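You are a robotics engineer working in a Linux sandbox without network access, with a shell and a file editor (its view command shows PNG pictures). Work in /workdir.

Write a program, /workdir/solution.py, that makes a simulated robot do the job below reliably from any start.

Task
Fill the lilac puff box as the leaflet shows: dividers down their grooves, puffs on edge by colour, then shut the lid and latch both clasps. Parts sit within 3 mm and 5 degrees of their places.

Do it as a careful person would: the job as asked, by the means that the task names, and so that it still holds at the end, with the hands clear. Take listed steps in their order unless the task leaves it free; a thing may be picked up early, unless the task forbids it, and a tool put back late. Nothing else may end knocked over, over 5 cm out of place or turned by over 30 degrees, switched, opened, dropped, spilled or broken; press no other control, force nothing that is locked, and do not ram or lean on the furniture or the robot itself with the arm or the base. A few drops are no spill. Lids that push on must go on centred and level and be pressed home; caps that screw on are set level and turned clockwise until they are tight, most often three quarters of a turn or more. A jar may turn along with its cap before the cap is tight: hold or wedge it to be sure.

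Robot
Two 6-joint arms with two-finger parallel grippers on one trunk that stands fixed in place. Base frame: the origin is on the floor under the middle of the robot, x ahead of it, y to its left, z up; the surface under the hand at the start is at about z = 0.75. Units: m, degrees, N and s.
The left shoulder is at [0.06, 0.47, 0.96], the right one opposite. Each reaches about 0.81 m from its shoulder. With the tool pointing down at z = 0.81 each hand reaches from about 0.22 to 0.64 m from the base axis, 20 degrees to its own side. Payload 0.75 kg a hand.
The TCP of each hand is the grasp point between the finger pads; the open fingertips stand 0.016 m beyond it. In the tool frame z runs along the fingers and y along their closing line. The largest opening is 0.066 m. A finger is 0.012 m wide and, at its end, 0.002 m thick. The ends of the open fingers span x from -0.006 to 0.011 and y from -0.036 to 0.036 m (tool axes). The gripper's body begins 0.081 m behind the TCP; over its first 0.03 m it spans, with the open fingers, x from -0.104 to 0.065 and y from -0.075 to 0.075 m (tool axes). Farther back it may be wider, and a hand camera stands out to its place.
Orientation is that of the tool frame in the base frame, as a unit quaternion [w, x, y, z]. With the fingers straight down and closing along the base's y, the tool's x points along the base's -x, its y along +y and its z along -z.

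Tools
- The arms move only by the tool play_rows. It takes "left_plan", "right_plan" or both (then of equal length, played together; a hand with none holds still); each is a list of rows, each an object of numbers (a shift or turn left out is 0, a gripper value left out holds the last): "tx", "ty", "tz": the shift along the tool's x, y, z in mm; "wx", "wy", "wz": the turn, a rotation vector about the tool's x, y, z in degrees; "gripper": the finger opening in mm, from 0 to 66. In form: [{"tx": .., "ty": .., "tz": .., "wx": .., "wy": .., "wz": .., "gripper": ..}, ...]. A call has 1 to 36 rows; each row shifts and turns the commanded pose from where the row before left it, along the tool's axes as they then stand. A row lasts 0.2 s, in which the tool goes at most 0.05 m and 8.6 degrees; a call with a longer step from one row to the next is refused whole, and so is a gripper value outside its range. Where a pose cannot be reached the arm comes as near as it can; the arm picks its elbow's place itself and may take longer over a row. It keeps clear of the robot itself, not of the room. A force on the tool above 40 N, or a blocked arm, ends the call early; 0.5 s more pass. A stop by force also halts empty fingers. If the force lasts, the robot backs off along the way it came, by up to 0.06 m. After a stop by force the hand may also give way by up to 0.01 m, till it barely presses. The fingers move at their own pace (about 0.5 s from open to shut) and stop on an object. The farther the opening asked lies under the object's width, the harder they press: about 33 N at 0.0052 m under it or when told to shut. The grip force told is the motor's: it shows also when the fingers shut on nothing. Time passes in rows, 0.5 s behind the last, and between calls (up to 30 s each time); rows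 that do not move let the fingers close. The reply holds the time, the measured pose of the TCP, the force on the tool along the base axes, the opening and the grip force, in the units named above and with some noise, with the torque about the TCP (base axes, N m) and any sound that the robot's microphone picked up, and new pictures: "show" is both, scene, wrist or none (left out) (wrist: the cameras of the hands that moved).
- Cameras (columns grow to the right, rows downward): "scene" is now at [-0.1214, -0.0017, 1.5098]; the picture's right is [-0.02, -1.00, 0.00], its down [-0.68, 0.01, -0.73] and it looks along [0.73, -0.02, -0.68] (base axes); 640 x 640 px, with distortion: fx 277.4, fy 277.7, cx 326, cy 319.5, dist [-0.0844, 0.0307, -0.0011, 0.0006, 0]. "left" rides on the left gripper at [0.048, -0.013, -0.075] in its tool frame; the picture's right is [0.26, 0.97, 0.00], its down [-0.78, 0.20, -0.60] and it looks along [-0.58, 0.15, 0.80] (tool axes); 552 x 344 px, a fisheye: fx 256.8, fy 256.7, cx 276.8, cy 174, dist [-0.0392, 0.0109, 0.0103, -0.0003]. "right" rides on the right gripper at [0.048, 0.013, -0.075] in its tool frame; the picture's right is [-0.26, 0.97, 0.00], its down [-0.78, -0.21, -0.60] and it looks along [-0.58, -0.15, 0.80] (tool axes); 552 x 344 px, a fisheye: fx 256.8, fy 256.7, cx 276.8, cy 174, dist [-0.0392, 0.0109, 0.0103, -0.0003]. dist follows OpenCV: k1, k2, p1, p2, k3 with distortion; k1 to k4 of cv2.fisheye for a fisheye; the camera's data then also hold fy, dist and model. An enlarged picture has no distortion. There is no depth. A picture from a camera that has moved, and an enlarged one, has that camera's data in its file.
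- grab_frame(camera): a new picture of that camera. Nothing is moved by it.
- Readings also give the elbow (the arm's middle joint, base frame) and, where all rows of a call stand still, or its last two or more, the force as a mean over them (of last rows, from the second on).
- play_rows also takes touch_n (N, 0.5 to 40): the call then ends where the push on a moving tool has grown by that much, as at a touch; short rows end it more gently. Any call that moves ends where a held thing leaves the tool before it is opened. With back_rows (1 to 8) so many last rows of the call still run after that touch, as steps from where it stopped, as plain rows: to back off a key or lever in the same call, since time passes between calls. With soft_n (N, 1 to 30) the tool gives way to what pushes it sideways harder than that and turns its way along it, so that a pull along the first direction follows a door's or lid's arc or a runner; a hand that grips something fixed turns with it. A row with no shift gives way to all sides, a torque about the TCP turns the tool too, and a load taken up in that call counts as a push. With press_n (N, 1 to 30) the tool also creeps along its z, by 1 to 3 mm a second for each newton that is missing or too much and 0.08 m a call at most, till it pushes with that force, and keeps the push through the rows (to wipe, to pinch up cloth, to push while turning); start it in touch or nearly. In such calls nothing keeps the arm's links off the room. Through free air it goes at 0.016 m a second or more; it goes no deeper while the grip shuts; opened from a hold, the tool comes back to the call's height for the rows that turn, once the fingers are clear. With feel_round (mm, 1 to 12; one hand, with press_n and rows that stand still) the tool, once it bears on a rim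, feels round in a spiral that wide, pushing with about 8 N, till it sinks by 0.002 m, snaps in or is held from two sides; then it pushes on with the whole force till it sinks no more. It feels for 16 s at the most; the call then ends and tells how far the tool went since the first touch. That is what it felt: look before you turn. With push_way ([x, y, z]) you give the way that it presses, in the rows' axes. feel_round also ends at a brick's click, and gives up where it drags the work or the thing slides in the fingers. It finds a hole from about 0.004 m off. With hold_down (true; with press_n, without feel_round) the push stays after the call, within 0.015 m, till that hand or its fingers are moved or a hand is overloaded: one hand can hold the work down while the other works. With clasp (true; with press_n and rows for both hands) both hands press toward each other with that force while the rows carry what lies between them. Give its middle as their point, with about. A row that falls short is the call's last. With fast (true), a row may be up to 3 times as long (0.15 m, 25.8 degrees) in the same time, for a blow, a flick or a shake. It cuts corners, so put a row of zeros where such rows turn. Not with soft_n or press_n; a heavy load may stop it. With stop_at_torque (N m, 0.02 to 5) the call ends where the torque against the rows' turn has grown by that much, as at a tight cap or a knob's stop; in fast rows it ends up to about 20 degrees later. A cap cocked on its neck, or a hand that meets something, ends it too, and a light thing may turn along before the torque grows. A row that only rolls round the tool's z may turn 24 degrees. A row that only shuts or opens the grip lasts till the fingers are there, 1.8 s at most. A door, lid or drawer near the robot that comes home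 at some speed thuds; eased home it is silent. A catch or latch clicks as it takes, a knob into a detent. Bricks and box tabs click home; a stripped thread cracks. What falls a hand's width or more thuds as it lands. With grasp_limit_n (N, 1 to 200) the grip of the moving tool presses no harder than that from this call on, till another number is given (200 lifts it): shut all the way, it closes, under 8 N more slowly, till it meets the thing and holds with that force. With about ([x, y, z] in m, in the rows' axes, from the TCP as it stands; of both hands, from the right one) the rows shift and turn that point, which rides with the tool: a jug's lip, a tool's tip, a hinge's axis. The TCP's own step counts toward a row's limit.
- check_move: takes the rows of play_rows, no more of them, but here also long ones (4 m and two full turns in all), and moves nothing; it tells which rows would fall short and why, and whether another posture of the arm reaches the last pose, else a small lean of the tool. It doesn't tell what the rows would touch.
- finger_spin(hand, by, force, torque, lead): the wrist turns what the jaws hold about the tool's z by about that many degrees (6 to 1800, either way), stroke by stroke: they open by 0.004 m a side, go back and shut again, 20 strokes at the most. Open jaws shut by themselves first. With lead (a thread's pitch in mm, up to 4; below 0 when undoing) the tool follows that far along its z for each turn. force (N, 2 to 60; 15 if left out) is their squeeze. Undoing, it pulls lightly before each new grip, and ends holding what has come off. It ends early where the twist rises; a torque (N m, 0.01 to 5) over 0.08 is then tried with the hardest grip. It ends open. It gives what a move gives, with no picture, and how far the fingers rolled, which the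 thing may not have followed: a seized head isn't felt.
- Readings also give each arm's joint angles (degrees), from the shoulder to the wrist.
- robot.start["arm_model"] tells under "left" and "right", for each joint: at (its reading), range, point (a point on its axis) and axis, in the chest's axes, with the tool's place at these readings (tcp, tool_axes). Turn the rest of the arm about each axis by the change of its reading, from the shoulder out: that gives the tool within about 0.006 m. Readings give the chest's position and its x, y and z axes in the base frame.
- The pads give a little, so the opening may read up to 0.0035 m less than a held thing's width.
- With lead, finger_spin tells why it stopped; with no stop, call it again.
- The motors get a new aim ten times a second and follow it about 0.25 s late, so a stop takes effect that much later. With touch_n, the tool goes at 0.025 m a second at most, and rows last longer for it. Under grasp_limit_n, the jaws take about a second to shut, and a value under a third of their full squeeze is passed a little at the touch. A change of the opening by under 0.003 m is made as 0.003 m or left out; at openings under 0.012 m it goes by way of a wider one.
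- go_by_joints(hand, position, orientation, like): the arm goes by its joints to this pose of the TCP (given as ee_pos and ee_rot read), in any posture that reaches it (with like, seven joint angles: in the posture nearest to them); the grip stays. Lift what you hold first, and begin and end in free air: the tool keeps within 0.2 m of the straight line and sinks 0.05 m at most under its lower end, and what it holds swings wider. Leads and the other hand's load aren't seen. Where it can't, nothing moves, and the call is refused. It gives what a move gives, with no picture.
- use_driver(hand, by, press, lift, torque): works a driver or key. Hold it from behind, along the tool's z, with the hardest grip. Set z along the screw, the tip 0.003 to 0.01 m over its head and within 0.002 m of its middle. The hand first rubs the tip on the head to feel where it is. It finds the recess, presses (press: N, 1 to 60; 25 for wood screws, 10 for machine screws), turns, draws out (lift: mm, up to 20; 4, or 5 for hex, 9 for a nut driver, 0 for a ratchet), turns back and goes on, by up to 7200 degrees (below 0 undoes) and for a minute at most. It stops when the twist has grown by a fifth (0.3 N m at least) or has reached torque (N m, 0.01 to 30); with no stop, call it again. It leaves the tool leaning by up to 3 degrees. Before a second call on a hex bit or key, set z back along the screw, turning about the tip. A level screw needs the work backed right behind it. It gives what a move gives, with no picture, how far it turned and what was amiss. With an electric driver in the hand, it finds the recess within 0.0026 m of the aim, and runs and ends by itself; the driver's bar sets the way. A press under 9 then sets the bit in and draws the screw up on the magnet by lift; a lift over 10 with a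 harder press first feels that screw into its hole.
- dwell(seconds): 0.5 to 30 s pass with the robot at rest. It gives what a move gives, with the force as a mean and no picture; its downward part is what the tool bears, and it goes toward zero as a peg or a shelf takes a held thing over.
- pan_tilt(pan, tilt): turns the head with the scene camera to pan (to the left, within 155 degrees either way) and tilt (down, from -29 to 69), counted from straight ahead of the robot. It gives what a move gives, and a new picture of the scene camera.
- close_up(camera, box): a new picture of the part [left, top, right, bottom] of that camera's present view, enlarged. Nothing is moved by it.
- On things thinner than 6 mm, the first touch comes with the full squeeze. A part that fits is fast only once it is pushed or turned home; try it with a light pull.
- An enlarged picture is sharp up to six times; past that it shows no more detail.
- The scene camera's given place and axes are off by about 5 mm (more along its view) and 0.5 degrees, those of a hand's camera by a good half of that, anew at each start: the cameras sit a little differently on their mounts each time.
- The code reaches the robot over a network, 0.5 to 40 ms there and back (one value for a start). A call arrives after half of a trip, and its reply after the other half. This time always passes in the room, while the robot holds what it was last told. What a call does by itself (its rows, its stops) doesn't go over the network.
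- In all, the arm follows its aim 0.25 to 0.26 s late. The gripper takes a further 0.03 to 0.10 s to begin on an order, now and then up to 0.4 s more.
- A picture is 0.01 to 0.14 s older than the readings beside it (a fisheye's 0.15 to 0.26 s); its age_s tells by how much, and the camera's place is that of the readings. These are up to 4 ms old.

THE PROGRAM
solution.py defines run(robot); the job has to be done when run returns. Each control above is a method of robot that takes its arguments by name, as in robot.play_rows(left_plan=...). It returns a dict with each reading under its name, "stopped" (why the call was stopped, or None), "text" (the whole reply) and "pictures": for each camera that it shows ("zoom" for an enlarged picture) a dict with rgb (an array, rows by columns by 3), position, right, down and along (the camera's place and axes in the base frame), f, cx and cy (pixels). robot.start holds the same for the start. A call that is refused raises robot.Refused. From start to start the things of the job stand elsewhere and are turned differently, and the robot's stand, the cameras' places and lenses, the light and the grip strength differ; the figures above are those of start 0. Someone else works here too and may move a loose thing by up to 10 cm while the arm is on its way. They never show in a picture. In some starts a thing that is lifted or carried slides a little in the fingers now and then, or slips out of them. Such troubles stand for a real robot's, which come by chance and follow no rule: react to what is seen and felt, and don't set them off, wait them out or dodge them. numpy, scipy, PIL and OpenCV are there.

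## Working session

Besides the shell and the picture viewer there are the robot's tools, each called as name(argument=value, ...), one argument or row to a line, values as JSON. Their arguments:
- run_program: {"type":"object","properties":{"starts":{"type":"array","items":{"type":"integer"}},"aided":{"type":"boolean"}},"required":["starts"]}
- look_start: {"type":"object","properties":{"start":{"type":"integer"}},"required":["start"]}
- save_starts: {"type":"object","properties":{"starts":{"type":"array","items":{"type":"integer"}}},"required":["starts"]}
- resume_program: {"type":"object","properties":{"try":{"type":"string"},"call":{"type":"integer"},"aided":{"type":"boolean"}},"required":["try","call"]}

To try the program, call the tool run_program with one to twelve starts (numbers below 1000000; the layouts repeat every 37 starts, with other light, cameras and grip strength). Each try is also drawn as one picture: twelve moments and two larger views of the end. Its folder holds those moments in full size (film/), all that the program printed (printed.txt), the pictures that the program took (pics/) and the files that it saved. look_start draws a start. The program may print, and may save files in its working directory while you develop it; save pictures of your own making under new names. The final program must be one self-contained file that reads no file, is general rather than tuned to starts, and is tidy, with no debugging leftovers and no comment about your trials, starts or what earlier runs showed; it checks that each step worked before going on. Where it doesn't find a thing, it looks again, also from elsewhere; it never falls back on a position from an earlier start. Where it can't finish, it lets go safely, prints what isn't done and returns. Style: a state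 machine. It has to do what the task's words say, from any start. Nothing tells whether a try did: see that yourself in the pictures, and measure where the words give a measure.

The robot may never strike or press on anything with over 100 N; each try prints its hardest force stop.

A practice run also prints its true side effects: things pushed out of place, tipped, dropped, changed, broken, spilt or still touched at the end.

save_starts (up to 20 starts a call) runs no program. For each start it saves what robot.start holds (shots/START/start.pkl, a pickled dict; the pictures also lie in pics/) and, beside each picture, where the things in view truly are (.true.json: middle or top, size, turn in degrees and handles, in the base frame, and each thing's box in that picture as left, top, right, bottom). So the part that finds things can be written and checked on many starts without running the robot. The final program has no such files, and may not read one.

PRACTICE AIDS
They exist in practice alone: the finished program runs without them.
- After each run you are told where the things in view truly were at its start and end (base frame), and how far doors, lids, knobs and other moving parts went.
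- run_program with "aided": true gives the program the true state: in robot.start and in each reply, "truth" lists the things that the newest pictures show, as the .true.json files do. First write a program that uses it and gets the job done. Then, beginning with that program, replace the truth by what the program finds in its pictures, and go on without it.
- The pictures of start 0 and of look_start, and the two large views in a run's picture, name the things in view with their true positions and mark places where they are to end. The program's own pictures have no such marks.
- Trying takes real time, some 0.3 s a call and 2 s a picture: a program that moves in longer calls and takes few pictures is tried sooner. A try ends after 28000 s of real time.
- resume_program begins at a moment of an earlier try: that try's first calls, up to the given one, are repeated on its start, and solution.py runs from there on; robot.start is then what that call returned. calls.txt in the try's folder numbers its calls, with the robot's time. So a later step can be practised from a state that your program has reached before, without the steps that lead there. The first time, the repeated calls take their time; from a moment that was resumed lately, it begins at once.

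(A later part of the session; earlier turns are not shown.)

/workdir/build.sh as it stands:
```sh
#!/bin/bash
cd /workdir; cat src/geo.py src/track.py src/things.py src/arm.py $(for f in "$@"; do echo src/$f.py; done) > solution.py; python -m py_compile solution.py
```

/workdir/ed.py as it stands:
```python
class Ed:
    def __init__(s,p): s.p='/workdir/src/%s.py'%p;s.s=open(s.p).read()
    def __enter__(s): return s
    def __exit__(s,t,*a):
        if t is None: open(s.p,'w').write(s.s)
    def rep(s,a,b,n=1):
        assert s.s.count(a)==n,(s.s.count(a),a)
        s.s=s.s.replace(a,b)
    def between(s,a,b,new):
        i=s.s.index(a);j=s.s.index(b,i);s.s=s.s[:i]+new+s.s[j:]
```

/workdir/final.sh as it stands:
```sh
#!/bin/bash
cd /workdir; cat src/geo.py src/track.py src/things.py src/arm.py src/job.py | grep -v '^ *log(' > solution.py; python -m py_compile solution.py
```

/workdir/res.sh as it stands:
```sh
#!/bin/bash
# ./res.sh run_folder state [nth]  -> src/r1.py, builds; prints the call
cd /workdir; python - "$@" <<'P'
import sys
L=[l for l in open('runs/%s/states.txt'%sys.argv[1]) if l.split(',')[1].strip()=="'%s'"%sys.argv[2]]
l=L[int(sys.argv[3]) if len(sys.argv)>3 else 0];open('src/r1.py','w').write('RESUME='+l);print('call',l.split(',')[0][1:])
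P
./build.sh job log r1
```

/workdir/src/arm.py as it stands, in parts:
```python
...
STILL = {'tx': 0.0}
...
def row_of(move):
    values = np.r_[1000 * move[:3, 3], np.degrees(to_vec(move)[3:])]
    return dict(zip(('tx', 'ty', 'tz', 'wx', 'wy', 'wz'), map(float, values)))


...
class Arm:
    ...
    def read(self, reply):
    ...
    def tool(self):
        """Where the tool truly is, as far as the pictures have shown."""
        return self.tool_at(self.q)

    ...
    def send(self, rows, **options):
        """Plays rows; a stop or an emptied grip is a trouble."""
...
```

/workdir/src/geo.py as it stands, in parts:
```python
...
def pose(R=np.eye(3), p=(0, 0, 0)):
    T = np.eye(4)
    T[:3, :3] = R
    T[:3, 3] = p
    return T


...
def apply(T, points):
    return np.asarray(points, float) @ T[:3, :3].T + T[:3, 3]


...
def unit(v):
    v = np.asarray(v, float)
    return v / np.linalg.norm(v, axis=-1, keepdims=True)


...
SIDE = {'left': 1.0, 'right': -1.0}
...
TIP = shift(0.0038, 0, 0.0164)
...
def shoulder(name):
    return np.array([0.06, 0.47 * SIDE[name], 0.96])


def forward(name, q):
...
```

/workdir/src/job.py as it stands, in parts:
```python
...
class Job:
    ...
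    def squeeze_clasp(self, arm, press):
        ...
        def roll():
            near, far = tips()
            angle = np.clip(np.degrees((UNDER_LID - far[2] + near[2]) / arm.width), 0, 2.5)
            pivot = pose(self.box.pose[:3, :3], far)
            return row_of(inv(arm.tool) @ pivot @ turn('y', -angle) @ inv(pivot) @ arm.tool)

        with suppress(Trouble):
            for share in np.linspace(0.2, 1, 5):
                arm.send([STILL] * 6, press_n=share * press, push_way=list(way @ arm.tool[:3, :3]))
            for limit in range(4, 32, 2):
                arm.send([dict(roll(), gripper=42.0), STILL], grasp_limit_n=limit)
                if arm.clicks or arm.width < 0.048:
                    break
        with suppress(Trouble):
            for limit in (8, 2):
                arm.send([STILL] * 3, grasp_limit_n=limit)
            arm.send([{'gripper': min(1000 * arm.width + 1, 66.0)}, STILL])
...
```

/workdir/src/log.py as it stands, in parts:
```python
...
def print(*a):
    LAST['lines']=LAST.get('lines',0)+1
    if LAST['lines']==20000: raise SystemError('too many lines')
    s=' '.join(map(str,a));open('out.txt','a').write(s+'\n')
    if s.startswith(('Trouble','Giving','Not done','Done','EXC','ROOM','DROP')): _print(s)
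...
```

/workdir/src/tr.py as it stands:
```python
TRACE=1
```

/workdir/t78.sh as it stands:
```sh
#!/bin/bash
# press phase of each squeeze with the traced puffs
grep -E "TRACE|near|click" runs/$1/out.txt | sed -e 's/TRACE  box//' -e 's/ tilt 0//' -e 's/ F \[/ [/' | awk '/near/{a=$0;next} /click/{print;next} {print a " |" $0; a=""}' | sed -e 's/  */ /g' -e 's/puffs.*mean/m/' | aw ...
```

```bash
cd /workdir && sed -n 1,136p src/arm.py
```

```text
# ---------------------------------------------------------------- one arm

STILL = {'tx': 0.0}
RIM_SQUEEZE = 8
EDGE_SQUEEZE = 14


class Trouble(Exception):
    """A step did not work out; the text says what was seen."""


class OutOfReach(Trouble):
    """A move was not begun, because the joints don't allow it."""


class Strayed(Trouble):
    """A part is not where it should be; place is where it was last known, or where it was laid on purpose."""

    def __init__(self, part, place, how, laid=False):
        super().__init__('the %s %s' % (part.name, how))
        self.part, self.place, self.laid, self.searched = part, place, laid, []


def quaternion_pose(position, q):
    return pose(Rot.from_quat([q[1], q[2], q[3], q[0]]).as_matrix(), position)


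def row_of(move):
    values = np.r_[1000 * move[:3, 3], np.degrees(to_vec(move)[3:])]
    return dict(zip(('tx', 'ty', 'tz', 'wx', 'wy', 'wz'), map(float, values)))


def nominal_mount(name):
    s = SIDE[name]
    along = unit([-0.5768, 0.1527 * s, 0.8025])
    right = unit([0.2562 * s, 0.9666, 0.0])
    right = unit(right - along * (right @ along))
    return pose(np.column_stack([right, np.cross(along, right), along]), [0.0483, -0.0128 * s, -0.0742])


def lead(q, sense):
    """How far the command has to lie ahead of joints that move in the given sense, for weight and friction."""
    load = 1.6 * (UPPER_ARM[0] * np.cos(q[1]) + UPPER_ARM[1] * np.sin(q[1])) + FOREARM * np.sin(q[1] + q[2]) - 0.4
    sag = np.array([0, -0.8 - 1.7 * load, -0.5, 0, -0.05, 0])
    return np.radians(sag + sense * np.array([0.25, 0.53 + load, 0.37, 0.11, 0.08, 0.24]))


def with_lead(goal, start):
    return goal + lead(goal, np.clip((goal - start) / np.radians(0.06), -1, 1))


class Arm:
    """Keeps the commanded joints and the calibration of one arm."""

    def __init__(self, robot, name):
        self.robot, self.name = robot, name
        self.mount = nominal_mount(name)
        self.base, self.offset, self.offsets, self.clicks = np.eye(4), np.zeros(6), {}, 0
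        self.cast = self.part = self.held = None
        self.by_rim, self.trust = False, 0.0
        self.lens = View(robot.start['pictures'][name])
        self.read(robot.start)
        self.lose_track()

    def lose_track(self):
        self.command = self.q + lead(self.q, 0)
        self.unsure = np.full(6, np.radians(1.0) ** 2)

    def keep_track(self, start, last):
        """Corrects the reckoned command by where the joints have come to rest; last began the move's final leg."""
        moved = self.q - last
        stuck = np.abs(moved) < np.radians(0.2)
        ahead = np.clip(self.command - self.q, lead(self.q, -1), lead(self.q, 1))
        ahead = np.where(stuck, ahead, lead(self.q, np.sign(moved)))
        self.unsure += np.radians(0.03) ** 2 + (0.004 * np.abs(self.q - start).max()) ** 2
        gain = self.unsure / (self.unsure + np.radians(np.where(stuck, 0.3, 0.17)) ** 2)
        self.command = self.command + gain * (self.q + ahead - self.command)
        self.unsure *= 1 - gain * ~stuck

    def read(self, reply):
        n = self.name
        self.reply = reply
        self.clicks += 'click' in str(reply.get('heard'))
        self.width, self.squeeze = reply[n + '_gripper_width'], reply[n + '_gripper_force']
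        q = np.radians(np.array(reply[n + '_joint angles'], float)[[0, 1, 3, 4, 5, 6]])
        q[[0, 3, 5]] *= -SIDE[n]
        turned = quaternion_pose((0, 0, 0), reply[n + '_ee_rot'])

        def misfit(q):
            T = forward(n, q)
            elbow = shoulder(n) + rot('z', np.degrees(q[0])) @ rot('y', np.degrees(q[1])) @ [UPPER_ARM[0], 0, UPPER_ARM[1]]
            return np.r_[T[:3, 3] - reply[n + '_ee_pos'], elbow - reply[n + '_elbow'], 0.05 * to_vec(inv(turned) @ T)[3:]]

        r, J = slopes(misfit, q)
        self.q = q - np.linalg.solve(J.T @ J + 0.06 ** 2 * np.eye(6), J.T @ r)

    @property
    def tool(self):
        """Where the tool truly is, as far as the pictures have shown."""
        return self.tool_at(self.q)

    def tool_at(self, q):
        return self.base @ forward(self.name, q + self.offset)

    def reach(self, T):
        return wrist_reach(self.name, inv(self.base) @ T)

    def strain(self, *poses):
        return max(strain_of(self.name, inv(self.base) @ T) for T in poses)

    def joints_for(self, T):
        q = inverse(self.name, inv(self.base) @ T)
        if self.reach(T) > 0.603 or np.any(q < JOINT_LOW) or np.any(q > JOINT_HIGH):
            raise OutOfReach('the %s arm cannot reach %s' % (self.name, T[:3, 3].round(3)))
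        return q - self.offset

    def rows_to(self, joints, step, spin=6.0):
        """Rows that lead the command through the given joint angles."""
        rows, q0 = [], self.command
        for q1 in joints:
            n = 1
            while True:
                path = [forward(self.name, q0 + (q1 - q0) * k / n) for k in range(n + 1)]
                moves = np.array([to_vec(inv(a) @ b) for a, b in zip(path, path[1:])])
                excess = max(np.linalg.norm(moves[:, :3], axis=1).max() / step,
                             np.degrees(np.linalg.norm(moves[:, 3:], axis=1).max()) / spin)
                if excess <= 1:
                    break
                n = max(n + 1, int(n * excess))
            rows += [row_of(from_vec(move)) for move in moves]
            q0 = q1
        return rows
```

```bash
cd /workdir && head -c 1500 runs/063_start506/press.txt; echo; ls runs/*/press.txt | wc -l; grep -n "def lose_track" -B2 -A12 src/arm.py; grep -n "def keep_track" -A16 src/arm.py
```

```text
('left', [{'tx': 0.1893811684515051, 'ty': -2.3373121575517297, 'tz': 0.5800416063873604, 'wx': 0.23040251605489892, 'wy': 0.06093231707475396, 'wz': -0.003280710484573263}, {'tx': 0.19826250942738682, 'ty': -2.3355809335271482, 'tz': 0.5803318961863368, 'wx': 0.2300128883384009, 'wy': 0.06184506579080139, 'wz': -0.0032777799015019132}, {'tx': 0.20714872810212448, 'ty': -2.333813957888453, 'tz': 0.5806206055353202, 'wx': 0.2296200655960843, 'wy': 0.0627572801647996, 'wz': -0.00327632620823167}, {'tx': 0.4560937103372728, 'ty': -0.7094304922103944, 'tz': 2.316524692169364, 'wx': -0.08884200497980299, 'wy': 0.010317633919693859, 'wz': 0.049707589550066086}, {'tx': 0.4560840042373629, 'ty': -0.7286071402455851, 'tz': 2.305069336966059, 'wx': -0.08763177874136585, 'wy': 0.008345602425176254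, 'wz': 0.05090064933694401}, {'tx': 0.4560580128306936, 'ty': -0.7476940737380922, 'tz': 2.293500019089456, 'wx': -0.08640688376867406, 'wy': 0.006365315509222418, 'wz': 0.05206751798136837}, {'tx': 0.4560155433829156, 'ty': -0.7666903961207616, 'tz': 2.2818181540910087, 'wx': -0.08516742480616138, 'wy': 0.004377078798599919, 'wz': 0.05320803205455804}, {'tx': 0.45595640849662233, 'ty': -0.7855952206283767, 'tz': 2.2700251614876654, 'wx': -0.08391350985718146, 'wy': 0.0023811981146539332, 'wz': 0.054322031330501355}, {'tx': 0.4004074102369193, 'ty': 1.7524091642580064, 'tz': 1.788549129865591, 'wx': -0.13292650690849717, 'wy': -0.06628166834844378, 'wz': -0.03867346028303799}, {'tx': 0.4192813
81
66-        self.lose_track()
67-
68:    def lose_track(self):
69-        self.command = self.q + lead(self.q, 0)
70-        self.unsure = np.full(6, np.radians(1.0) ** 2)
71-
72-    def keep_track(self, start, last):
73-        """Corrects the reckoned command by where the joints have come to rest; last began the move's final leg."""
74-        moved = self.q - last
75-        stuck = np.abs(moved) < np.radians(0.2)
76-        ahead = np.clip(self.command - self.q, lead(self.q, -1), lead(self.q, 1))
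77-        ahead = np.where(stuck, ahead, lead(self.q, np.sign(moved)))
78-        self.unsure += np.radians(0.03) ** 2 + (0.004 * np.abs(self.q - start).max()) ** 2
79-        gain = self.unsure / (self.unsure + np.radians(np.where(stuck, 0.3, 0.17)) ** 2)
80-        self.command = self.command + gain * (self.q + ahead - self.command)
72:    def keep_track(self, start, last):
73-        """Corrects the reckoned command by where the joints have come to rest; last began the move's final leg."""
74-        moved = self.q - last
75-        stuck = np.abs(moved) < np.radians(0.2)
76-        ahead = np.clip(self.command - self.q, lead(self.q, -1), lead(self.q, 1))
77-        ahead = np.where(stuck, ahead, lead(self.q, np.sign(moved)))
78-        self.unsure += np.radians(0.03) ** 2 + (0.004 * np.abs(self.q - start).max()) ** 2
79-        gain = self.unsure / (self.unsure + np.radians(np.where(stuck, 0.3, 0.17)) ** 2)
80-        self.command = self.command + gain * (self.q + ahead - self.command)
81-        self.unsure *= 1 - gain * ~stuck
82-
83-    def read(self, reply):
84-        n = self.name
85-        self.reply = reply
86-        self.clicks += 'click' in str(reply.get('heard'))
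87-        self.width, self.squeeze = reply[n + '_gripper_width'], reply[n + '_gripper_force']
88-        q = np.radians(np.array(reply[n + '_joint angles'], float)[[0, 1, 3, 4, 5, 6]])
```

```bash
cd /workdir && cat > t79.py <<'E'
import glob,sys,numpy as np
exec(open('src/geo.py').read())
np.set_printoptions(precision=0,suppress=True,linewidth=200)
R=[]
for f in sorted(sum([glob.glob('runs/%s_*/press.txt'%a) for a in sys.argv[1:]],[])):
    L=[eval(l) for l in open(f)]
    i=1
    while i<len(L):
        if 'press_n' in L[i][2]:
            j=i
            while 'press_n' in L[j+1][2]: j+=1
            n=L[i][0];q0=np.array(L[i-1][3]);q1=np.array(L[j+1][3]);T0=forward(n,q0);T1=forward(n,q1)
            far=lambda T:max(apply(T@TIP,[(0,s*.031,0) for s in(-1,1)]),key=lambda p:p[2])
            r=unit((T0[:3,3]-shoulder(n))*[1,1,0]);t=np.cross([0,0,1],r)*SIDE[n];d=1000*(far(T1)-far(T0))
            w=T0[:3,:3]@L[i][2]['push_way'];w=w/-w[2]
            z=T0[:3,2]
            R.append((n,q0,w,d))
            print(f[5:-10].replace('_start','/'),n[0],'dist %3.0f'%(1000*np.linalg.norm((T0[:3,3]-shoulder(n))[:2])),'toolz r %5.2f t %5.2f'%(z@r,z@t),'way r %5.2f t %5.2f'%(w@r,w@t),'drift r %3.0f t %3.0f z %2.0f'%(d@r,d@t,d[2]),'Fz %2.0f'%L[j+1][4][2],np.degrees(q0))
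            i=j
        i+=1
E
python t79.py 063 060 | sort -k4 -n
```

```text
063/503 l dist 372 toolz r  0.32 t  0.20 way r -0.17 t  0.09 drift r   5 t   1 z -1 Fz 31 [-61.  11. 128.  31.  27.  -8.]
063/502 l dist 373 toolz r  0.34 t  0.00 way r -0.17 t  0.05 drift r  16 t   3 z -1 Fz 35 [-37.  10. 130.   1.  20.  60.]
063/510 l dist 374 toolz r  0.24 t  0.28 way r -0.21 t  0.10 drift r   4 t   1 z -1 Fz 31 [-59.  14. 124.  33.  35. -26.]
063/505 l dist 393 toolz r  0.26 t  0.19 way r -0.23 t  0.05 drift r   6 t   3 z -1 Fz 32 [-55.  15. 121.  25.  32.  -4.]
063/500 l dist 400 toolz r  0.39 t  0.07 way r -0.13 t  0.12 drift r  16 t   1 z -1 Fz 35 [-50.  13. 126.  16.  20.  41.]
060/415 l dist 419 toolz r  0.28 t  0.23 way r -0.20 t  0.08 drift r   5 t   1 z -1 Fz 28 [-60.  19. 116.  28.  34. -10.]
063/501 l dist 455 toolz r  0.35 t  0.09 way r -0.18 t  0.08 drift r  15 t   3 z -0 Fz 32 [-50.  21. 111.  13.  28.  36.]
060/412 l dist 463 toolz r  0.35 t  0.15 way r -0.16 t  0.16 drift r  17 t   3 z -1 Fz 33 [-45.  23. 109.  21.  30.  26.]
060/442 r dist 464 toolz r  0.30 t  0.18 way r -0.22 t  0.17 drift r  13 t   2 z -0 Fz 35 [ 52.  24. 106. -21.  35. -24.]
063/507 r dist 466 toolz r  0.37 t  0.05 way r -0.14 t  0.09 drift r  17 t   3 z  0 Fz -0 [ 56.  22. 109.  -7.  27. -52.]
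060/433 r dist 469 toolz r  0.37 t  0.04 way r -0.15 t  0.09 drift r  16 t   3 z -0 Fz 34 [ 56.  22. 109.  -7.  27. -52.]
063/502 l dist 474 toolz r  0.34 t  0.10 way r -0.18 t  0.08 drift r  17 t   3 z -0 Fz 30 [-55.  24. 106.  13.  31.  34.]
060/424 l dist 478 toolz r  0.39 t  0.09 way r -0.12 t  0.09 drift r  16 t   1 z -1 Fz 32 [-48.  23. 108.  13.  27.  38.]
060/433 l dist 478 toolz r  0.22 t  0.25 way r -0.21 t  0.04 drift r   4 t   1 z -1 Fz 28 [-69.  28.  98.  23.  45. -19.]
063/507 l dist 480 toolz r  0.23 t  0.25 way r -0.21 t  0.04 drift r   4 t   1 z -2 Fz 28 [-69.  28.  98.  23.  44. -17.]
060/421 l dist 489 toolz r  0.36 t  0.09 way r -0.15 t  0.04 drift r  16 t   2 z -1 Fz 34 [-42.  26. 103.  12.  30.  31.]
060/408 l dist 490 toolz r  0.30 t  0.09 way r -0.22 t  0.09 drift r  15 t   3 z -1 Fz 34 [-46.  27. 100.  10.  36.  40.]
063/509 l dist 490 toolz r  0.19 t  0.25 way r -0.29 t  0.09 drift r   4 t   3 z -1 Fz 30 [-54.  31.  93.  21.  48.  -3.]
060/410 l dist 497 toolz r  0.33 t  0.02 way r -0.18 t  0.03 drift r  15 t   3 z -1 Fz 32 [-48.  28. 100.   2.  34.  55.]
063/506 l dist 497 toolz r  0.37 t  0.02 way r -0.14 t  0.03 drift r  18 t   2 z -0 Fz 32 [-32.  26. 102.   3.  30.  53.]
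060/416 l dist 506 toolz r  0.22 t  0.26 way r -0.24 t  0.09 drift r   6 t   3 z -1 Fz 29 [-58.  33.  90.  23.  48.  -8.]
063/504 l dist 506 toolz r  0.35 t -0.02 way r -0.15 t  0.07 drift r  16 t   2 z -1 Fz 31 [-45.  28.  98.  -2.  33.  70.]
063/511 l dist 509 toolz r  0.31 t  0.15 way r -0.20 t  0.07 drift r  15 t   4 z -1 Fz 31 [-55.  30.  95.  16.  38.  19.]
063/511 r dist 511 toolz r  0.34 t  0.13 way r -0.18 t  0.15 drift r  16 t   3 z -0 Fz 31 [ 52.  30.  96. -15.  36. -38.]
060/434 l dist 515 toolz r  0.28 t  0.14 way r -0.21 t -0.03 drift r  11 t   4 z -3 Fz 32 [-48.  32.  91.  13.  42.   9.]
060/410 r dist 518 toolz r  0.25 t  0.24 way r -0.23 t  0.09 drift r   5 t   2 z -1 Fz 29 [ 60.  34.  88. -21.  47.  -0.]
060/435 l dist 523 toolz r  0.22 t  0.22 way r -0.28 t  0.08 drift r   9 t   4 z -1 Fz 30 [-53.  36.  85.  18.  49.   8.]
060/425 r dist 527 toolz r  0.36 t -0.00 way r -0.16 t  0.03 drift r  16 t   3 z -0 Fz 32 [ 60.  31.  93.   0.  35. -59.]
063/504 r dist 528 toolz r  0.20 t  0.23 way r -0.26 t  0.03 drift r   5 t   3 z -1 Fz 29 [ 58.  37.  82. -18.  52.   5.]
063/501 r dist 539 toolz r  0.26 t  0.21 way r -0.25 t  0.12 drift r  11 t   3 z -1 Fz 29 [ 60.  37.  82. -18.  48. -17.]
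060/442 l dist 542 toolz r  0.32 t  0.12 way r -0.19 t  0.07 drift r  14 t   4 z -0 Fz 31 [-57.  35.  86.  12.  41.  30.]
060/416 r dist 547 toolz r  0.36 t  0.01 way r -0.14 t  0.11 drift r  16 t   1 z -0 Fz 27 [ 47.  35.  87.  -1.  37. -70.]
060/435 r dist 555 toolz r  0.33 t -0.05 way r -0.19 t -0.02 drift r  14 t   3 z -1 Fz 28 [ 42.  37.  82.   5.  42. -66.]
060/415 r dist 558 toolz r  0.35 t  0.07 way r -0.17 t  0.08 drift r  16 t   3 z  0 Fz 31 [ 58.  37.  83.  -7.  40. -46.]
063/500 r dist 559 toolz r  0.26 t  0.18 way r -0.20 t  0.02 drift r  10 t   5 z -0 Fz 27 [ 67.  40.  76. -15.  51.  -5.]
060/408 r dist 567 toolz r  0.34 t  0.14 way r -0.17 t  0.11 drift r  15 t   3 z -0 Fz 29 [ 55.  39.  79. -14.  44. -28.]
060/424 r dist 570 toolz r  0.30 t  0.20 way r -0.21 t  0.13 drift r  14 t   4 z -0 Fz 27 [ 58.  41.  75. -17.  48. -22.]
063/505 r dist 571 toolz r  0.30 t  0.08 way r -0.22 t  0.11 drift r  13 t   4 z -1 Fz 30 [ 59.  41.  75.  -7.  46. -47.]
063/509 r dist 571 toolz r  0.33 t -0.09 way r -0.18 t -0.02 drift r  13 t   3 z -1 Fz 28 [ 44.  40.  77.   8.  44. -73.]
063/503 r dist 585 toolz r  0.34 t  0.14 way r -0.19 t  0.17 drift r  14 t   1 z -0 Fz 27 [ 65.  43.  72. -12.  46. -43.]
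060/434 r dist 598 toolz r  0.40 t  0.00 way r -0.10 t  0.06 drift r  16 t   4 z -0 Fz 27 [ 46.  42.  73.  -0.  41. -63.]
060/425 r dist 599 toolz r  0.46 t -0.07 way r -0.17 t  0.04 drift r  15 t   2 z -0 Fz 28 [ 70.  41.  76.   9.  36. -58.]
063/506 l dist 601 toolz r  0.36 t  0.08 way r -0.15 t  0.05 drift r  16 t   2 z -1 Fz 28 [-45.  44.  69.   7.  46.  39.]
060/421 r dist 628 toolz r  0.34 t  0.06 way r -0.19 t  0.03 drift r  12 t   3 z -1 Fz 25 [ 50.  52.  54.  -5.  55. -43.]
060/412 r dist 632 toolz r  0.32 t  0.10 way r -0.20 t  0.11 drift r  11 t   2 z -1 Fz 28 [ 53.  54.  50.  -8.  57. -47.]
063/510 r dist 634 toolz r  0.41 t  0.05 way r -0.11 t  0.11 drift r  15 t   1 z  0 Fz 25 [ 61.  50.  58.  -4.  48. -61.]
```

```bash
cd /workdir && python - <<'E'
from ed import Ed
with Ed('job') as e:
    e.rep('''            for share in np.linspace(0.2, 1, 5):
                arm.send([STILL] * 6, press_n=share * press, push_way=list(way @ arm.tool[:3, :3]))
''','''            arm.send([STILL] * 10, press_n=float(-press * way[2]), push_way=list(way @ arm.tool[:3, :3]))
''')
    e.rep('''        way = unit(unit((shoulder(arm.name) - arm.tool[:3, 3]) * [1, 1, 0]) * 0.25 + self.box.pose[:3, 0] * 0.1 - [0, 0, 1])
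''','''        outward = unit((arm.tool[:3, 3] - shoulder(arm.name)) * [1, 1, 0])
        way = unit(0.1 * self.box.pose[:3, 0] - 1.3 * outward * (outward @ arm.tool[:3, 2]) - [0, 0, 1])
''')
    e.rep('''        """Holds the lid down with the far finger and squeezes until the clasp clicks;
        the hand rolls about that finger, to keep the near one low on the clasp, where it has the most leverage."""
''','''        """Holds the lid down with the far finger and squeezes until the clasp clicks. The push slants inward by as much
        as the soft wrist gives outward, since a box that is dragged leaves its puffs behind. The hand rolls about
        the far finger, to keep the near one low on the clasp, where it has the most leverage."""
''')
E
./res.sh 063_start506 latch; ./build.sh job log r1 tr
```

```text
call 844
```

resume_program(
  try="063_start506",
  call=844,
  aided=true,
)

```text
start 506: the program ran to its end; ended at 1286 s after 124 calls; force stops 0; side effects: none; picture: runs/066_start506/film.png
truly, at the start (base frame, m): lilac puff box middle [0.518, 0.149, 0.779], turned -84.0 degrees; divider middle [0.556, 0.535, 0.785], turned -115.0 degrees; divider middle [0.54, 0.501, 0.785], turned -115.0 degrees; divider middle [0.524, 0.467, 0.785], turned -115.0 degrees; divider middle [0.508, 0.432, 0.785], turned -115.0 degrees; divider middle [0.491, 0.398, 0.785], turned -115.0 degrees; brown cushion puff middle [0.476, -0.066, 0.785], turned -5.0 degrees; brown cushion puff middle [0.541, -0.229, 0.785], turned -5.0 degrees; purple cushion puff middle [0.386, -0.162, 0.785], turned -5.0 degrees; purple cushion puff middle [0.551, -0.125, 0.785], turned -5.0 degrees; pink cushion puff middle [0.461, -0.221, 0.785], turned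 -5.0 degrees; pink cushion puff middle [0.396, -0.058, 0.785], turned -5.0 degrees; yellow cushion puff middle [0.471, -0.117, 0.785], turned -5.0 degrees; yellow cushion puff middle [0.546, -0.177, 0.785], turned -5.0 degrees; green cushion puff middle [0.391, -0.11, 0.785], turned -5.0 degrees; green cushion puff middle [0.466, -0.169, 0.785], turned -5.0 degrees
truly, at the end (base frame, m): lilac puff box middle [0.536, 0.133, 0.779], turned -88.0 degrees; divider middle [0.535, 0.221, 0.781], turned -88.0 degrees; divider middle [0.537, 0.177, 0.781], turned -88.0 degrees; divider middle [0.538, 0.133, 0.781], turned -88.0 degrees; divider middle [0.539, 0.089, 0.781], turned -88.0 degrees; divider middle [0.541, 0.045, 0.781], turned -88.0 degrees; brown cushion puff middle [0.531, 0.234, 0.781], turned 2.0 degrees; brown cushion puff middle [0.53, 0.253, 0.781], turned 1.0 degrees; purple cushion puff middle [0.532, 0.192, 0.781], turned 2.0 degrees; purple cushion puff middle [0.532, 0.209, 0.781], turned 1.0 degrees; pink cushion puff middle [0.535, 0.164, 0.781], turned 1.0 degrees; pink cushion puff middle [0.534, 0.146, 0.781], turned 1.0 degrees; yellow cushion puff middle [0.536, 0.1, 0.781], turned 1.0 degrees; yellow cushion puff middle [0.535, 0.119, 0.781], turned 1.0 degrees; green cushion puff middle [0.538, 0.056, 0.781], turned 0.0 degrees; green cushion puff middle [0.536, 0.073, 0.781], turned 0.0 degrees
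Done: the box is filled, shut and latched.
Done score: n 15 worst P8 4.8 P3 4.6 P0 4.5 yaw 2
```

```bash
cd /workdir && r=$(ls runs | tail -1); ./t78.sh $r; python t73.py ${r:0:3}
```

```text
 |TRACE latch box [519. 138. 779.] 1.6 div 0.5 m 0.6
 near [-61.5 76.5 55.1] far [-2.7 76.1 73.9] al 17.8 w 61.7 0.4 [-8.8 5.2 3.7] | [520. 138. 779.] 1.3 div -0.1 m -0.0
 P near [-50.8 70.1 49.7] far [ 7. 70.6 72.9] al 21.9 w 62.3 2.1 [-4.8 2.2 19.7] | [529. 134. 779.] 0.4 div 0.3 m -0.9
 42.0 near [-48.4 70. 49.2] far [ 7.3 70.6 72.6] al 22.8 w 60.5 11.7 [-5.4 3.1 29. ] | [530. 134. 779.] 0.4 div -0.5 m -1.6
 heard click
 |TRACE latch box [528. 136. 779.] 0.7 div 0.7 m -1.0
 near [-61. -73.4 55.7] far [ -2.1 -73.5 75. ] al 18.1 w 62.0 0.4 [-6.7 6. 2.7] | [529. 136. 779.] 0.9 div 0.3 m -1.3
 P near [-55.4 -78.7 50.7] far [ 2.8 -78.2 73.8] al 21.7 w 62.6 1.2 [-1.8 -0.3 17.4] | [535. 133. 779.] 1.6 div -0.3 m -2.7
 42.0 near [-53.7 -79. 50.5] far [ 3. -78.5 73.9] al 22.4 w 61.4 11.8 [-4.3 2.9 24.4] | [535. 132. 779.] 1.3 div -0.1 m -2.8
 heard click
 |TRACE latch box [536. 133. 779.] 1.8 div -0.1 m -3.5
 |TRACE finish box [536. 133. 779.] 1.8 div -0.1 m -3.5
066/506 0 l 10 box   9  -2 dP  -1.8 drift   10  -6 click 62/2 60/12 60/6 60/6 60/10 60/12 60/12 60/16 60/17 60/20 60/20 60/19 59/25 62/3 z 48.3
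066/506 1 l 10 box   8  -3 dP  -1.7 drift    5  -5 click 63/1 61/12 61/5 61/6 61/10 61/10 61/13 60/16 60/16 60/19 60/18 60/20 61/7 z 49.6
```

```bash
cd /workdir && python - <<'E'
from ed import Ed
with Ed('job') as e:
    e.rep('''        arm.clicks = 0

        def tips():
''','''        arm.clicks = 0

        def tips():
''')
    e.rep('''        with suppress(Trouble):
            arm.send([STILL] * 10, press_n=float''','''        home = tips()[1] - 0.003 * self.box.pose[:3, 0]
        with suppress(Trouble):
            arm.send([STILL] * 10, press_n=float''')
    e.rep('''            lid_top = tips()[1][2]
            for _ in range(8):
                arm.send([row_of(pose(p=-0.003 * way @ arm.tool[:3, :3]))] * 4)
                if tips()[1][2] > lid_top + 0.004:
                    break
''','''            for _ in range(9):
                back = 0.1 * (home - tips()[1]) * [1, 1, 0] - 0.0025 * way
                arm.send([row_of(pose(p=back @ arm.tool[:3, :3]))] * 4)
                if tips()[1][2] > home[2] + 0.003:
                    break
''')
E
cat > t77.sh <<'E'
#!/bin/bash
# each squeeze with the traced puffs, without the middle of the squeeze
grep -E "TRACE|near|click" runs/$1/out.txt | sed -e 's/TRACE  box//' -e 's/ tilt 0//' -e 's/ F \[/ [/' | awk '/near/{a=$0;next} /click/{print;next} {print a " |" $0; a=""}' | sed -e 's/  */ /g' -e 's/puffs.*mean/m/' -e 's/ 779.\]/]/' | awk '/^ 42.0/{if(!s)print; s=1; last=$0; next} {if(s&&!/click/){print last; s=0}; print}' | uniq | cut -c1-140
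E
./res.sh 063_start506 latch; ./build.sh job log r1 tr
```

```text
call 844
```

resume_program(
  try="063_start506",
  call=844,
  aided=true,
)

```text
start 506: the program ran to its end; ended at 1287 s after 120 calls; force stops 0; side effects: none; picture: runs/067_start506/film.png
truly, at the start (base frame, m): lilac puff box middle [0.518, 0.149, 0.779], turned -84.0 degrees; divider middle [0.556, 0.535, 0.785], turned -115.0 degrees; divider middle [0.54, 0.501, 0.785], turned -115.0 degrees; divider middle [0.524, 0.467, 0.785], turned -115.0 degrees; divider middle [0.508, 0.432, 0.785], turned -115.0 degrees; divider middle [0.491, 0.398, 0.785], turned -115.0 degrees; brown cushion puff middle [0.476, -0.066, 0.785], turned -5.0 degrees; brown cushion puff middle [0.541, -0.229, 0.785], turned -5.0 degrees; purple cushion puff middle [0.386, -0.162, 0.785], turned -5.0 degrees; purple cushion puff middle [0.551, -0.125, 0.785], turned -5.0 degrees; pink cushion puff middle [0.461, -0.221, 0.785], turned -5.0 degrees; pink cushion puff middle [0.396, -0.058, 0.785], turned -5.0 degrees; yellow cushion puff middle [0.471, -0.117, 0.785], turned -5.0 degrees; yellow cushion puff middle [0.546, -0.177, 0.785], turned -5.0 degrees; green cushion puff middle [0.391, -0.11, 0.785], turned -5.0 degrees; green cushion puff middle [0.466, -0.169, 0.785], turned -5.0 degrees
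truly, at the end (base frame, m): lilac puff box middle [0.518, 0.144, 0.779], turned -87.0 degrees; divider middle [0.517, 0.232, 0.781], turned -87.0 degrees; divider middle [0.519, 0.187, 0.781], turned -87.0 degrees; divider middle [0.521, 0.144, 0.781], turned -87.0 degrees; divider middle [0.523, 0.1, 0.781], turned -87.0 degrees; divider middle [0.525, 0.056, 0.781], turned -87.0 degrees; brown cushion puff middle [0.514, 0.245, 0.781], turned 2.0 degrees; brown cushion puff middle [0.513, 0.264, 0.781], turned 2.0 degrees; purple cushion puff middle [0.516, 0.203, 0.781], turned 2.0 degrees; purple cushion puff middle [0.516, 0.221, 0.781], turned 2.0 degrees; pink cushion puff middle [0.519, 0.175, 0.781], turned 2.0 degrees; pink cushion puff middle [0.519, 0.157, 0.781], turned 2.0 degrees; yellow cushion puff middle [0.522, 0.11, 0.781], turned 1.0 degrees; yellow cushion puff middle [0.52, 0.13, 0.781], turned 2.0 degrees; green cushion puff middle [0.524, 0.066, 0.781], turned 1.0 degrees; green cushion puff middle [0.522, 0.084, 0.781], turned 1.0 degrees
Done: the box is filled, shut and latched.
Done score: n 15 worst P9 3.2 P7 3.2 P8 3.0 yaw 2
```

```bash
cd /workdir && r=$(ls runs | tail -1); ./t77.sh $r; python t73.py ${r:0:3}; ./res.sh 063_start509 latch; ./build.sh job log r1 tr
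```

```text
 |TRACE latch box [519. 138.] 1.6 div 0.5 m 0.6
 near [-61.5 76.7 55. ] far [-2.5 76.4 74.1] al 17.9 w 62.0 0.5 [-8.9 5.1 3.5] | [520. 138.] 1.3 div -0.1 m -0.3
 P near [-50.4 70.8 49.5] far [ 7. 71.2 72.9] al 22.2 w 62.0 1.5 [-4.9 2.3 20.2] | [529. 135.] 0.3 div 0.1 m -1.1
 42.0 near [-49.2 70.7 49.2] far [ 7.1 71.1 73. ] al 22.9 w 61.1 3.3 [-4.4 2.9 30.5] | [529. 135.] 0.3 div 0.1 m -1.0
 heard click
 42.0 near [-46.8 70.6 49.4] far [ 7.1 71. 73.1] al 23.7 w 58.9 24.5 [-7.4 3.9 24.8] | [530. 134.] 0.4 div -0.5 m -1.7
 near [-46.9 70.6 49.3] far [ 7.3 71. 73.2] al 23.7 w 59.2 7.3 [-8.3 3.8 26. ] | [530. 134.] 0.4 div -0.5 m -1.7
 near [-46.9 70.6 49. ] far [ 7.4 71.1 73.2] al 23.9 w 59.5 4.2 [-4.7 2. 26.4] | [530. 134.] 0.4 div -0.5 m -1.6
 60.5 near [-47.3 70.6 48.5] far [ 9.4 71.3 73.5] al 23.8 w 62.0 2.5 [-3. 1.7 24. ] | [530. 134.] 0.0 div -0.1 m -2.0
 near [-48.7 71.6 48.9] far [ 8.1 72.3 73.6] al 23.5 w 62.0 2.3 [ 6.6 -2.7 10.9] | [529. 135.] -0.0 div -0.1 m -2.0
 near [-54.4 74.7 50.3] far [ 3.2 75. 74. ] al 22.3 w 62.3 3.7 [10.1 -4.9 6.9] | [525. 138.] 0.9 div 0.5 m -1.2
 near [-61.2 77.9 51.8] far [-3.4 77.9 74. ] al 21.0 w 62.0 2.0 [ 4.4 -2.6 2.4] | [521. 140.] 2.0 div 0.7 m -0.6
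 near [-66.4 80.1 53.5] far [-8.3 79.9 74.5] al 19.9 w 61.7 1.6 [ 1.1 0.4 -1. ] | [519. 142.] 2.6 div 0.9 m -0.7
 near [-66.1 79.4 56.9] far [-10.7 79.7 75.9] al 18.9 w 58.6 0.0 [ 0.8 -0.6 -3.1] | [519. 142.] 2.9 div 0.1 m -0.6
 near [-63.2 75.9 64.8] far [-5.1 76. 84.4] al 18.6 w 61.4 0.4 [-1.7 1.6 -4.1] | [519. 142.] 2.9 div 0.1 m -0.6
 near [-65.1 75.7 65.6] far [-2.8 75.8 86.6] al 18.6 w 65.7 0.1 [-2.5 1.6 -4.1] |TRACE latch box [519. 142.] 2.9 div 0.1 m -0.6
 |TRACE latch box [519. 142.] 2.9 div 0.1 m -0.6
 near [-61.5 -73.1 55.3] far [ -2.8 -73. 74.2] al 17.8 w 61.7 0.0 [-7.3 7.9 3.8] | [520. 141.] 3.0 div 0.5 m -0.4
 P near [-54.9 -78.8 51.3] far [ 3.2 -77.9 73.7] al 21.1 w 62.3 2.5 [-2.4 0.6 18. ] | [525. 137.] 3.5 div 0.3 m -1.1
 42.0 near [-53.5 -79. 50.1] far [ 3.2 -78.1 73.8] al 22.7 w 61.4 2.5 [-2. -0. 27.3] | [525. 137.] 3.5 div 0.3 m -0.8
 heard click
 42.0 near [-51.2 -79. 49.5] far [ 3.9 -78. 73.6] al 23.6 w 60.1 15.7 [-2.2 1.8 25.4] | [525. 137.] 3.5 div 0.5 m -0.7
 near [-51.3 -79.1 49.6] far [ 3.8 -78.1 73.7] al 23.6 w 60.1 7.2 [-5.7 3.7 25.2] | [525. 137.] 3.5 div 0.5 m -0.7
 near [-51.5 -79.1 49.5] far [ 3.8 -78.1 73.9] al 23.8 w 60.5 3.6 [-3.1 0.9 25.8] | [525. 137.] 3.5 div 0.5 m -0.7
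 61.5 near [-51.7 -79.3 49.2] far [ 5.2 -78.1 74. ] al 23.6 w 62.0 1.3 [-2.8 1.5 24.6] | [526. 137.] 3.4 div -0.1 m -1.9
 near [-52. -79.1 49.7] far [ 4.8 -78. 74.5] al 23.5 w 62.0 2.0 [-0.2 -0.4 15.3] | [526. 137.] 3.4 div -0.1 m -1.9
 near [-55. -76. 49.9] far [ 2.1 -75.6 74.2] al 23.1 w 62.0 2.4 [ 7. -8.6 7.8] | [524. 139.] 3.4 div -0.1 m -1.6
 near [-59.1 -72.6 50.9] far [ -1.4 -72.3 74.4] al 22.2 w 62.3 2.7 [ 6.9 -6.7 3.9] | [521. 141.] 3.0 div 0.3 m -1.1
 near [-62.6 -69.8 52. ] far [ -4.9 -69.6 74.5] al 21.3 w 62.0 2.1 [0.7 0.5 3.2] | [518. 144.] 2.6 div 0.9 m -0.4
 near [-65.2 -68.1 55.3] far [ -7.6 -67.7 76.5] al 20.2 w 61.4 0.1 [-8.4 10.3 0.5] | [518. 144.] 2.6 div 0.9 m -0.6
 near [-65. -72.4 64.9] far [ -3. -71.7 87.5] al 20.0 w 66.0 0.0 [-7.9 9.9 0.6] |TRACE latch box [518. 144.] 2.6 div 0.9 m -0.6
 |TRACE finish box [518. 144.] 2.6 div 0.9 m -0.6
067/506 0 l 10 box   0   4 dP  -0.8 drift   10  -5 click 62/2 61/3 60/6 60/6 60/9 60/9 60/13 60/16 60/16 60/18 60/18 60/18 59/24 62/2 z 48.5
067/506 1 l 10 box  -1   2 dP  -0.8 drift    6  -5 click 62/2 61/2 61/7 61/6 61/8 60/12 60/13 60/15 60/16 62/1 z 49.2
call 753
```

```bash
cd /workdir; grep TRUE runs/067_start506/out.txt; grep SEEN runs/063_start506/out.txt | tac | awk '!s[$3]++' | sort -k3 -n; grep -n "STATE shut_lid" -A12 runs/063_start506/out.txt | cut -c1-160; tail -c 300 src/r1.py; head -c 40 src/r1.py
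```

```text
TRUE mean of dividers [ 0.89 -0.36  0.  ]
TRUE D0 [0.6 0.1 0. ] 0 0
TRUE D1 [ 0.6 -0.9  0. ] 0 0
TRUE D2 [0.6 0.  0. ] 0 0
TRUE D3 [ 0.6 -0.   0. ] 0 0
TRUE D4 [ 0.6 -0.1  0. ] 0 0
TRUE P0 [-1.9  1.5  0. ] -1 90
TRUE P1 [-1.8  0.   0. ] -1 90
TRUE P2 [-0.9  2.4  0. ] -1 90
TRUE P3 [-1.7  2.   0. ] -1 90
TRUE P4 [0.  0.3 0. ] -1 90
TRUE P5 [-0.8 -0.1  0. ] -1 90
TRUE P6 [-1.  -0.7  0. ] -1 90
TRUE P7 [ 0.1 -3.2  0. ] -2 90
TRUE P8 [-1.1 -2.8  0. ] -2 90
TRUE P9 [ 0.  -3.2  0. ] -2 90
SEEN left 0 [-1.1 -0.4  0. ] [-0.3 -0.  -0.4]
SEEN left 1 [-0.9 -1.1  0. ] [-0.6 -0.   0.1]
SEEN left 2 [-0.2 -0.   0. ] [ 0.8  0.  -0.1]
SEEN left 3 [-0.9  0.4  0. ] [ 0.1  0.  -0. ]
SEEN left 4 [ 1.2 -0.6  0. ] [-0.1  0.   0.1]
SEEN left 5 [-0.1 -0.4  0. ] [-0.3 -0.  -0.5]
SEEN left 6 [ 0.  -0.1  0. ] [1.1 0.  0. ]
SEEN left 7 [ 0.4 -1.1  0. ] [ 1.2  0.  -0.5]
SEEN left 8 [-0.5 -0.6  0. ] [ 1.8  0.  -0. ]
SEEN left 9 [ 0.5 -0.   0. ] [ 1.3 -0.  -1. ]
SEEN left 10 [ 0.5 -0.9  0. ] [0.6 0.  0.1]
SEEN left 11 [ 0.1 -1.3  0. ] [ 0.1 -0.   0. ]
489:STATE shut_lid call 823 t 1161 goal 10
490-TRACE shut_lid box [513. 152. 779.] 6.6 tilt 0 div 0.8 puffs 0 0 1 -0 2 0 0 1 1 2 mean 0.9
491-LID left (58, -62, -80) 0.0
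492-  196 l box ok  s 0.80 n 101 b 0.56 moved [ 6.2 -2.1 -0.5] tip [ 32.3  92.4 126.8] [ 0.1 -5.5  0.4]
493-  197 l box ok  s 0.65 n 92 b 0.54 moved [-1.   1.2 -0.2] tip [121.7 166.8 118.9] [-31.  -51.9 -55.6]
494-  heard thud
495-STATE latch call 843 t 1195 goal 10
496-TRACE latch box [519. 138. 779.] 1.6 tilt 0 div 0.5 puffs 0 -0 -0 -0 2 0 1 1 1 2 mean 0.6
497-LATCH 0 left 10 1.0
498-  198 l box ok W9 s 0.82 n 168 b 0.53 moved [  8.1 -17.   -4.4] tip [-57.5  90.  126.8] [  6.7 -21.  -86.4]
499-    front 0.07252732360315378
500-     near [-67.1  78.7  76.4] far [-8.4 79.  95.2] al 17.8 w 61.7 0.1 F [-7.4  4.5  1.5]
501-  199 l box ok  s 0.81 n 163 b 0.49 moved [-2.   1.7 -0. ] tip [-36.9  78.2  85.8] [  5.9 -21.6 -90.3]
rim': False, 'trust': 1.0, 'width': 0.0, 'squeeze': 24.7, 'q': ('nd', [0.393765, 0.682385, 1.319585, 1.190891, 1.181382, -1.858662]), 'command': ('nd', [0.393395, 0.649249, 1.30247, 1.186852, 1.184777, -1.849217]), 'unsure': ('nd', [4e-06, 2e-06, 2e-06, 2e-06, 2e-06, 2e-06])}}, 'armname': 'right'})
RESUME=(753, 'latch', {'box': ('obj', 'B
```

resume_program(
  try="063_start509",
  call=753,
  aided=true,
)

```text
start 509: the program ran to its end; ended at 1164 s after 126 calls; force stops 0; side effects: none; picture: runs/068_start509/film.png
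truly, at the start (base frame, m): lilac puff box middle [0.46, 0.022, 0.779], turned -68.0 degrees; divider middle [0.493, 0.379, 0.785], turned -123.0 degrees; divider middle [0.472, 0.348, 0.785], turned -123.0 degrees; divider middle [0.451, 0.316, 0.785], turned -123.0 degrees; divider middle [0.43, 0.284, 0.785], turned -123.0 degrees; divider middle [0.409, 0.253, 0.785], turned -123.0 degrees; brown cushion puff middle [0.469, -0.204, 0.785], turned -9.0 degrees; brown cushion puff middle [0.522, -0.371, 0.785], turned -9.0 degrees; purple cushion puff middle [0.373, -0.293, 0.785], turned -9.0 degrees; purple cushion puff middle [0.539, -0.268, 0.785], turned -9.0 degrees; pink cushion puff middle [0.444, -0.358, 0.785], turned -9.0 degrees; pink cushion puff middle [0.39, -0.191, 0.785], turned -9.0 degrees; yellow cushion puff middle [0.46, -0.255, 0.785], turned -9.0 degrees; yellow cushion puff middle [0.531, -0.319, 0.785], turned -9.0 degrees; green cushion puff middle [0.381, -0.242, 0.785], turned -9.0 degrees; green cushion puff middle [0.452, -0.306, 0.785], turned -9.0 degrees
truly, at the end (base frame, m): lilac puff box middle [0.451, 0.037, 0.779], turned -66.0 degrees; divider middle [0.418, 0.118, 0.781], turned -66.0 degrees; divider middle [0.453, 0.038, 0.781], turned -66.0 degrees; divider middle [0.435, 0.078, 0.781], turned -66.0 degrees; divider middle [0.47, -0.001, 0.781], turned -66.0 degrees; divider middle [0.488, -0.042, 0.781], turned -66.0 degrees; brown cushion puff middle [0.409, 0.128, 0.781], turned 24.0 degrees; brown cushion puff middle [0.402, 0.145, 0.781], turned 24.0 degrees; purple cushion puff middle [0.429, 0.089, 0.781], turned 24.0 degrees; purple cushion puff middle [0.42, 0.106, 0.781], turned 24.0 degrees; pink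 cushion puff middle [0.438, 0.066, 0.781], turned 23.0 degrees; pink cushion puff middle [0.445, 0.049, 0.781], turned 24.0 degrees; yellow cushion puff middle [0.457, 0.027, 0.781], turned 25.0 degrees; yellow cushion puff middle [0.464, 0.009, 0.781], turned 24.0 degrees; green cushion puff middle [0.475, -0.016, 0.781], turned 24.0 degrees; green cushion puff middle [0.482, -0.031, 0.781], turned 24.0 degrees
Done: the box is filled, shut and latched.
Done score: n 15 worst P1 4.2 P0 3.6 P2 2.9 yaw 1
```

```bash
cd /workdir && r=$(ls runs | tail -1); ./t77.sh $r; python t73.py ${r:0:3}
```

```text
 |TRACE latch box [444. 37.] 24.8 div 0.5 m 0.5
 near [-62.1 78. 55.6] far [-3.3 77.9 74.8] al 18.1 w 61.8 0.1 [-1.9 1.9 5.5] | [444. 37.] 24.6 div 0.7 m 0.4
 P near [-60.3 75.6 53.8] far [-1. 75.6 74.6] al 19.4 w 62.9 2.4 [-4.6 3.6 24.9] | [446. 35.] 24.0 div 0.5 m 0.2
 42.0 near [-59.9 74.9 51.6] far [-0.9 75.2 74.6] al 21.3 w 63.3 4.5 [-5.1 9. 28.6] | [446. 35.] 24.2 div 0.7 m 0.4
 heard click
 42.0 near [-55. 73.2 52.9] far [-7.2 72.5 74.5] al 24.4 w 52.5 32.7 [-4.4 7.5 30.8] | [447. 34.] 24.0 div 1.2 m 1.0
 near [-55.5 73. 52.7] far [-6.9 72.3 74.6] al 24.3 w 53.3 8.6 [-4.1 5. 30.3] | [448. 34.] 24.0 div 0.3 m 0.1
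 near [-55.5 72.9 52.5] far [-7. 72.1 74.5] al 24.4 w 53.3 4.6 [-4.2 7.6 28.6] | [448. 34.] 24.1 div 0.4 m 0.2
 54.3 near [-62. 72.6 48. ] far [-3. 71.4 74.7] al 24.3 w 64.8 4.0 [-3.7 1.7 27.3] | [451. 35.] 23.3 div 0.2 m -1.6
 near [-61.9 73.2 48.2] far [-3.3 71.4 74.8] al 24.5 w 64.4 2.8 [-0.4 -0.1 14.2] | [451. 35.] 23.3 div 0.2 m -1.5
 near [-62.3 76.1 48.4] far [-3.9 74.5 74.6] al 24.2 w 64.0 2.1 [ 0.5 -3.3 7.8] | [449. 37.] 23.5 div 1.1 m -0.6
 near [-63.1 80.2 49. ] far [-4.5 78.8 74.7] al 23.7 w 64.0 1.6 [-0.5 -1.3 3.1] | [449. 37.] 23.4 div 1.1 m -0.7
 near [-57.3 83.8 53.3] far [-7.6 83.1 74.4] al 23.0 w 54.0 0.5 [-0.4 2.6 -0.5] | [449. 38.] 23.3 div 0.2 m -1.4
 near [-56.1 79.8 61.1] far [-6.4 79.3 82.1] al 23.0 w 54.0 0.1 [-0.7 6. -1.9] | [449. 38.] 23.3 div 0.2 m -1.4
 near [-62. 79.3 58.7] far [-1.3 78.4 84.4] al 22.9 w 65.9 0.0 [-0.6 2.3 -1.3] | [449. 38.] 23.3 div 0.2 m -1.4
 |TRACE latch box [449. 38.] 23.3 div 0.2 m -1.4
 near [-60.9 -77.8 56.1] far [ -2.1 -77.6 75.1] al 18.0 w 61.8 0.1 [-11.1 -3.6 3.6] | [449. 38.] 23.5 div 1.0 m -1.0
 P near [-54.7 -76.3 50.9] far [ 2.8 -76.3 74.5] al 22.3 w 62.2 1.5 [-3.8 -1. 18.6] | [452. 41.] 24.5 div 0.4 m -1.2
 42.0 near [-53.4 -76.1 50.7] far [ 2.8 -76.1 74.7] al 23.1 w 61.1 3.4 [-10.3 -4.4 25.5] | [453. 41.] 24.4 div -0.1 m -1.8
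 heard click
 42.0 near [-51.2 -76. 50.5] far [ 3.6 -75.9 74.6] al 23.7 w 59.9 16.1 [-1.6 -0.2 24.5] | [453. 41.] 24.5 div 0.8 m -1.0
 near [-51.4 -76. 50.4] far [ 3.8 -75.9 74.7] al 23.7 w 60.3 6.9 [-4.4 -1.8 23.3] | [453. 41.] 24.5 div 0.8 m -1.0
 near [-51.4 -76. 50.4] far [ 3.8 -75.9 74.7] al 23.7 w 60.3 4.1 [-4.8 -2. 22.4] | [453. 41.] 24.5 div 0.8 m -0.8
 61.3 near [-51.6 -76. 49.9] far [ 5.4 -76.2 74.7] al 23.5 w 62.2 1.6 [-3.5 -1. 21.5] | [453. 42.] 24.7 div 0.4 m -1.7
 near [-52.2 -76.2 50.4] far [ 4.6 -76.4 74.9] al 23.4 w 61.8 1.9 [ 3.5 2.1 12. ] | [453. 41.] 24.7 div 0.7 m -1.4
 near [-56.3 -78.1 50.9] far [ 1.5 -77.6 74.7] al 22.4 w 62.5 4.6 [2. 1. 7.7] | [452. 39.] 24.4 div 0.3 m -1.6
 near [-59.7 -79.6 52.4] far [ -1.5 -79.3 75. ] al 21.2 w 62.5 3.5 [3.3 0.2 5.3] | [451. 37.] 23.8 div 0.1 m -1.7
 near [-62.8 -80.9 54.2] far [ -4.6 -80.7 75.1] al 19.8 w 61.8 2.1 [-1.2 -0.8 2.6] | [451. 37.] 23.7 div 0.0 m -2.0
 near [-65. -81.3 57.6] far [ -6.8 -81. 77.2] al 18.7 w 61.4 0.0 [-6.6 -4.3 -0.5] | [451. 37.] 23.7 div 0.0 m -2.1
 near [-62.9 -78.1 67.1] far [ -0.4 -78.1 88.1] al 18.5 w 65.9 0.0 [-7.6 -3.9 -0.1] |TRACE latch box [451. 37.] 23.7 div 0.0 m -2.1
 |TRACE finish box [451. 37.] 23.7 div 0.0 m -2.1
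068/509 0 l 10 box   5   1 dP  -1.6 drift    2  -2 click 63/2 63/4 63/3 63/9 63/9 63/9 62/12 61/15 61/15 61/18 61/18 61/18 59/22 58/23 52/33 65/4 z 48.
068/509 1 r 10 box   2  -1 dP  -0.5 drift    5   1 click 62/2 61/3 61/4 61/7 61/10 61/9 61/12 60/15 60/16 62/2 z 49.9
```

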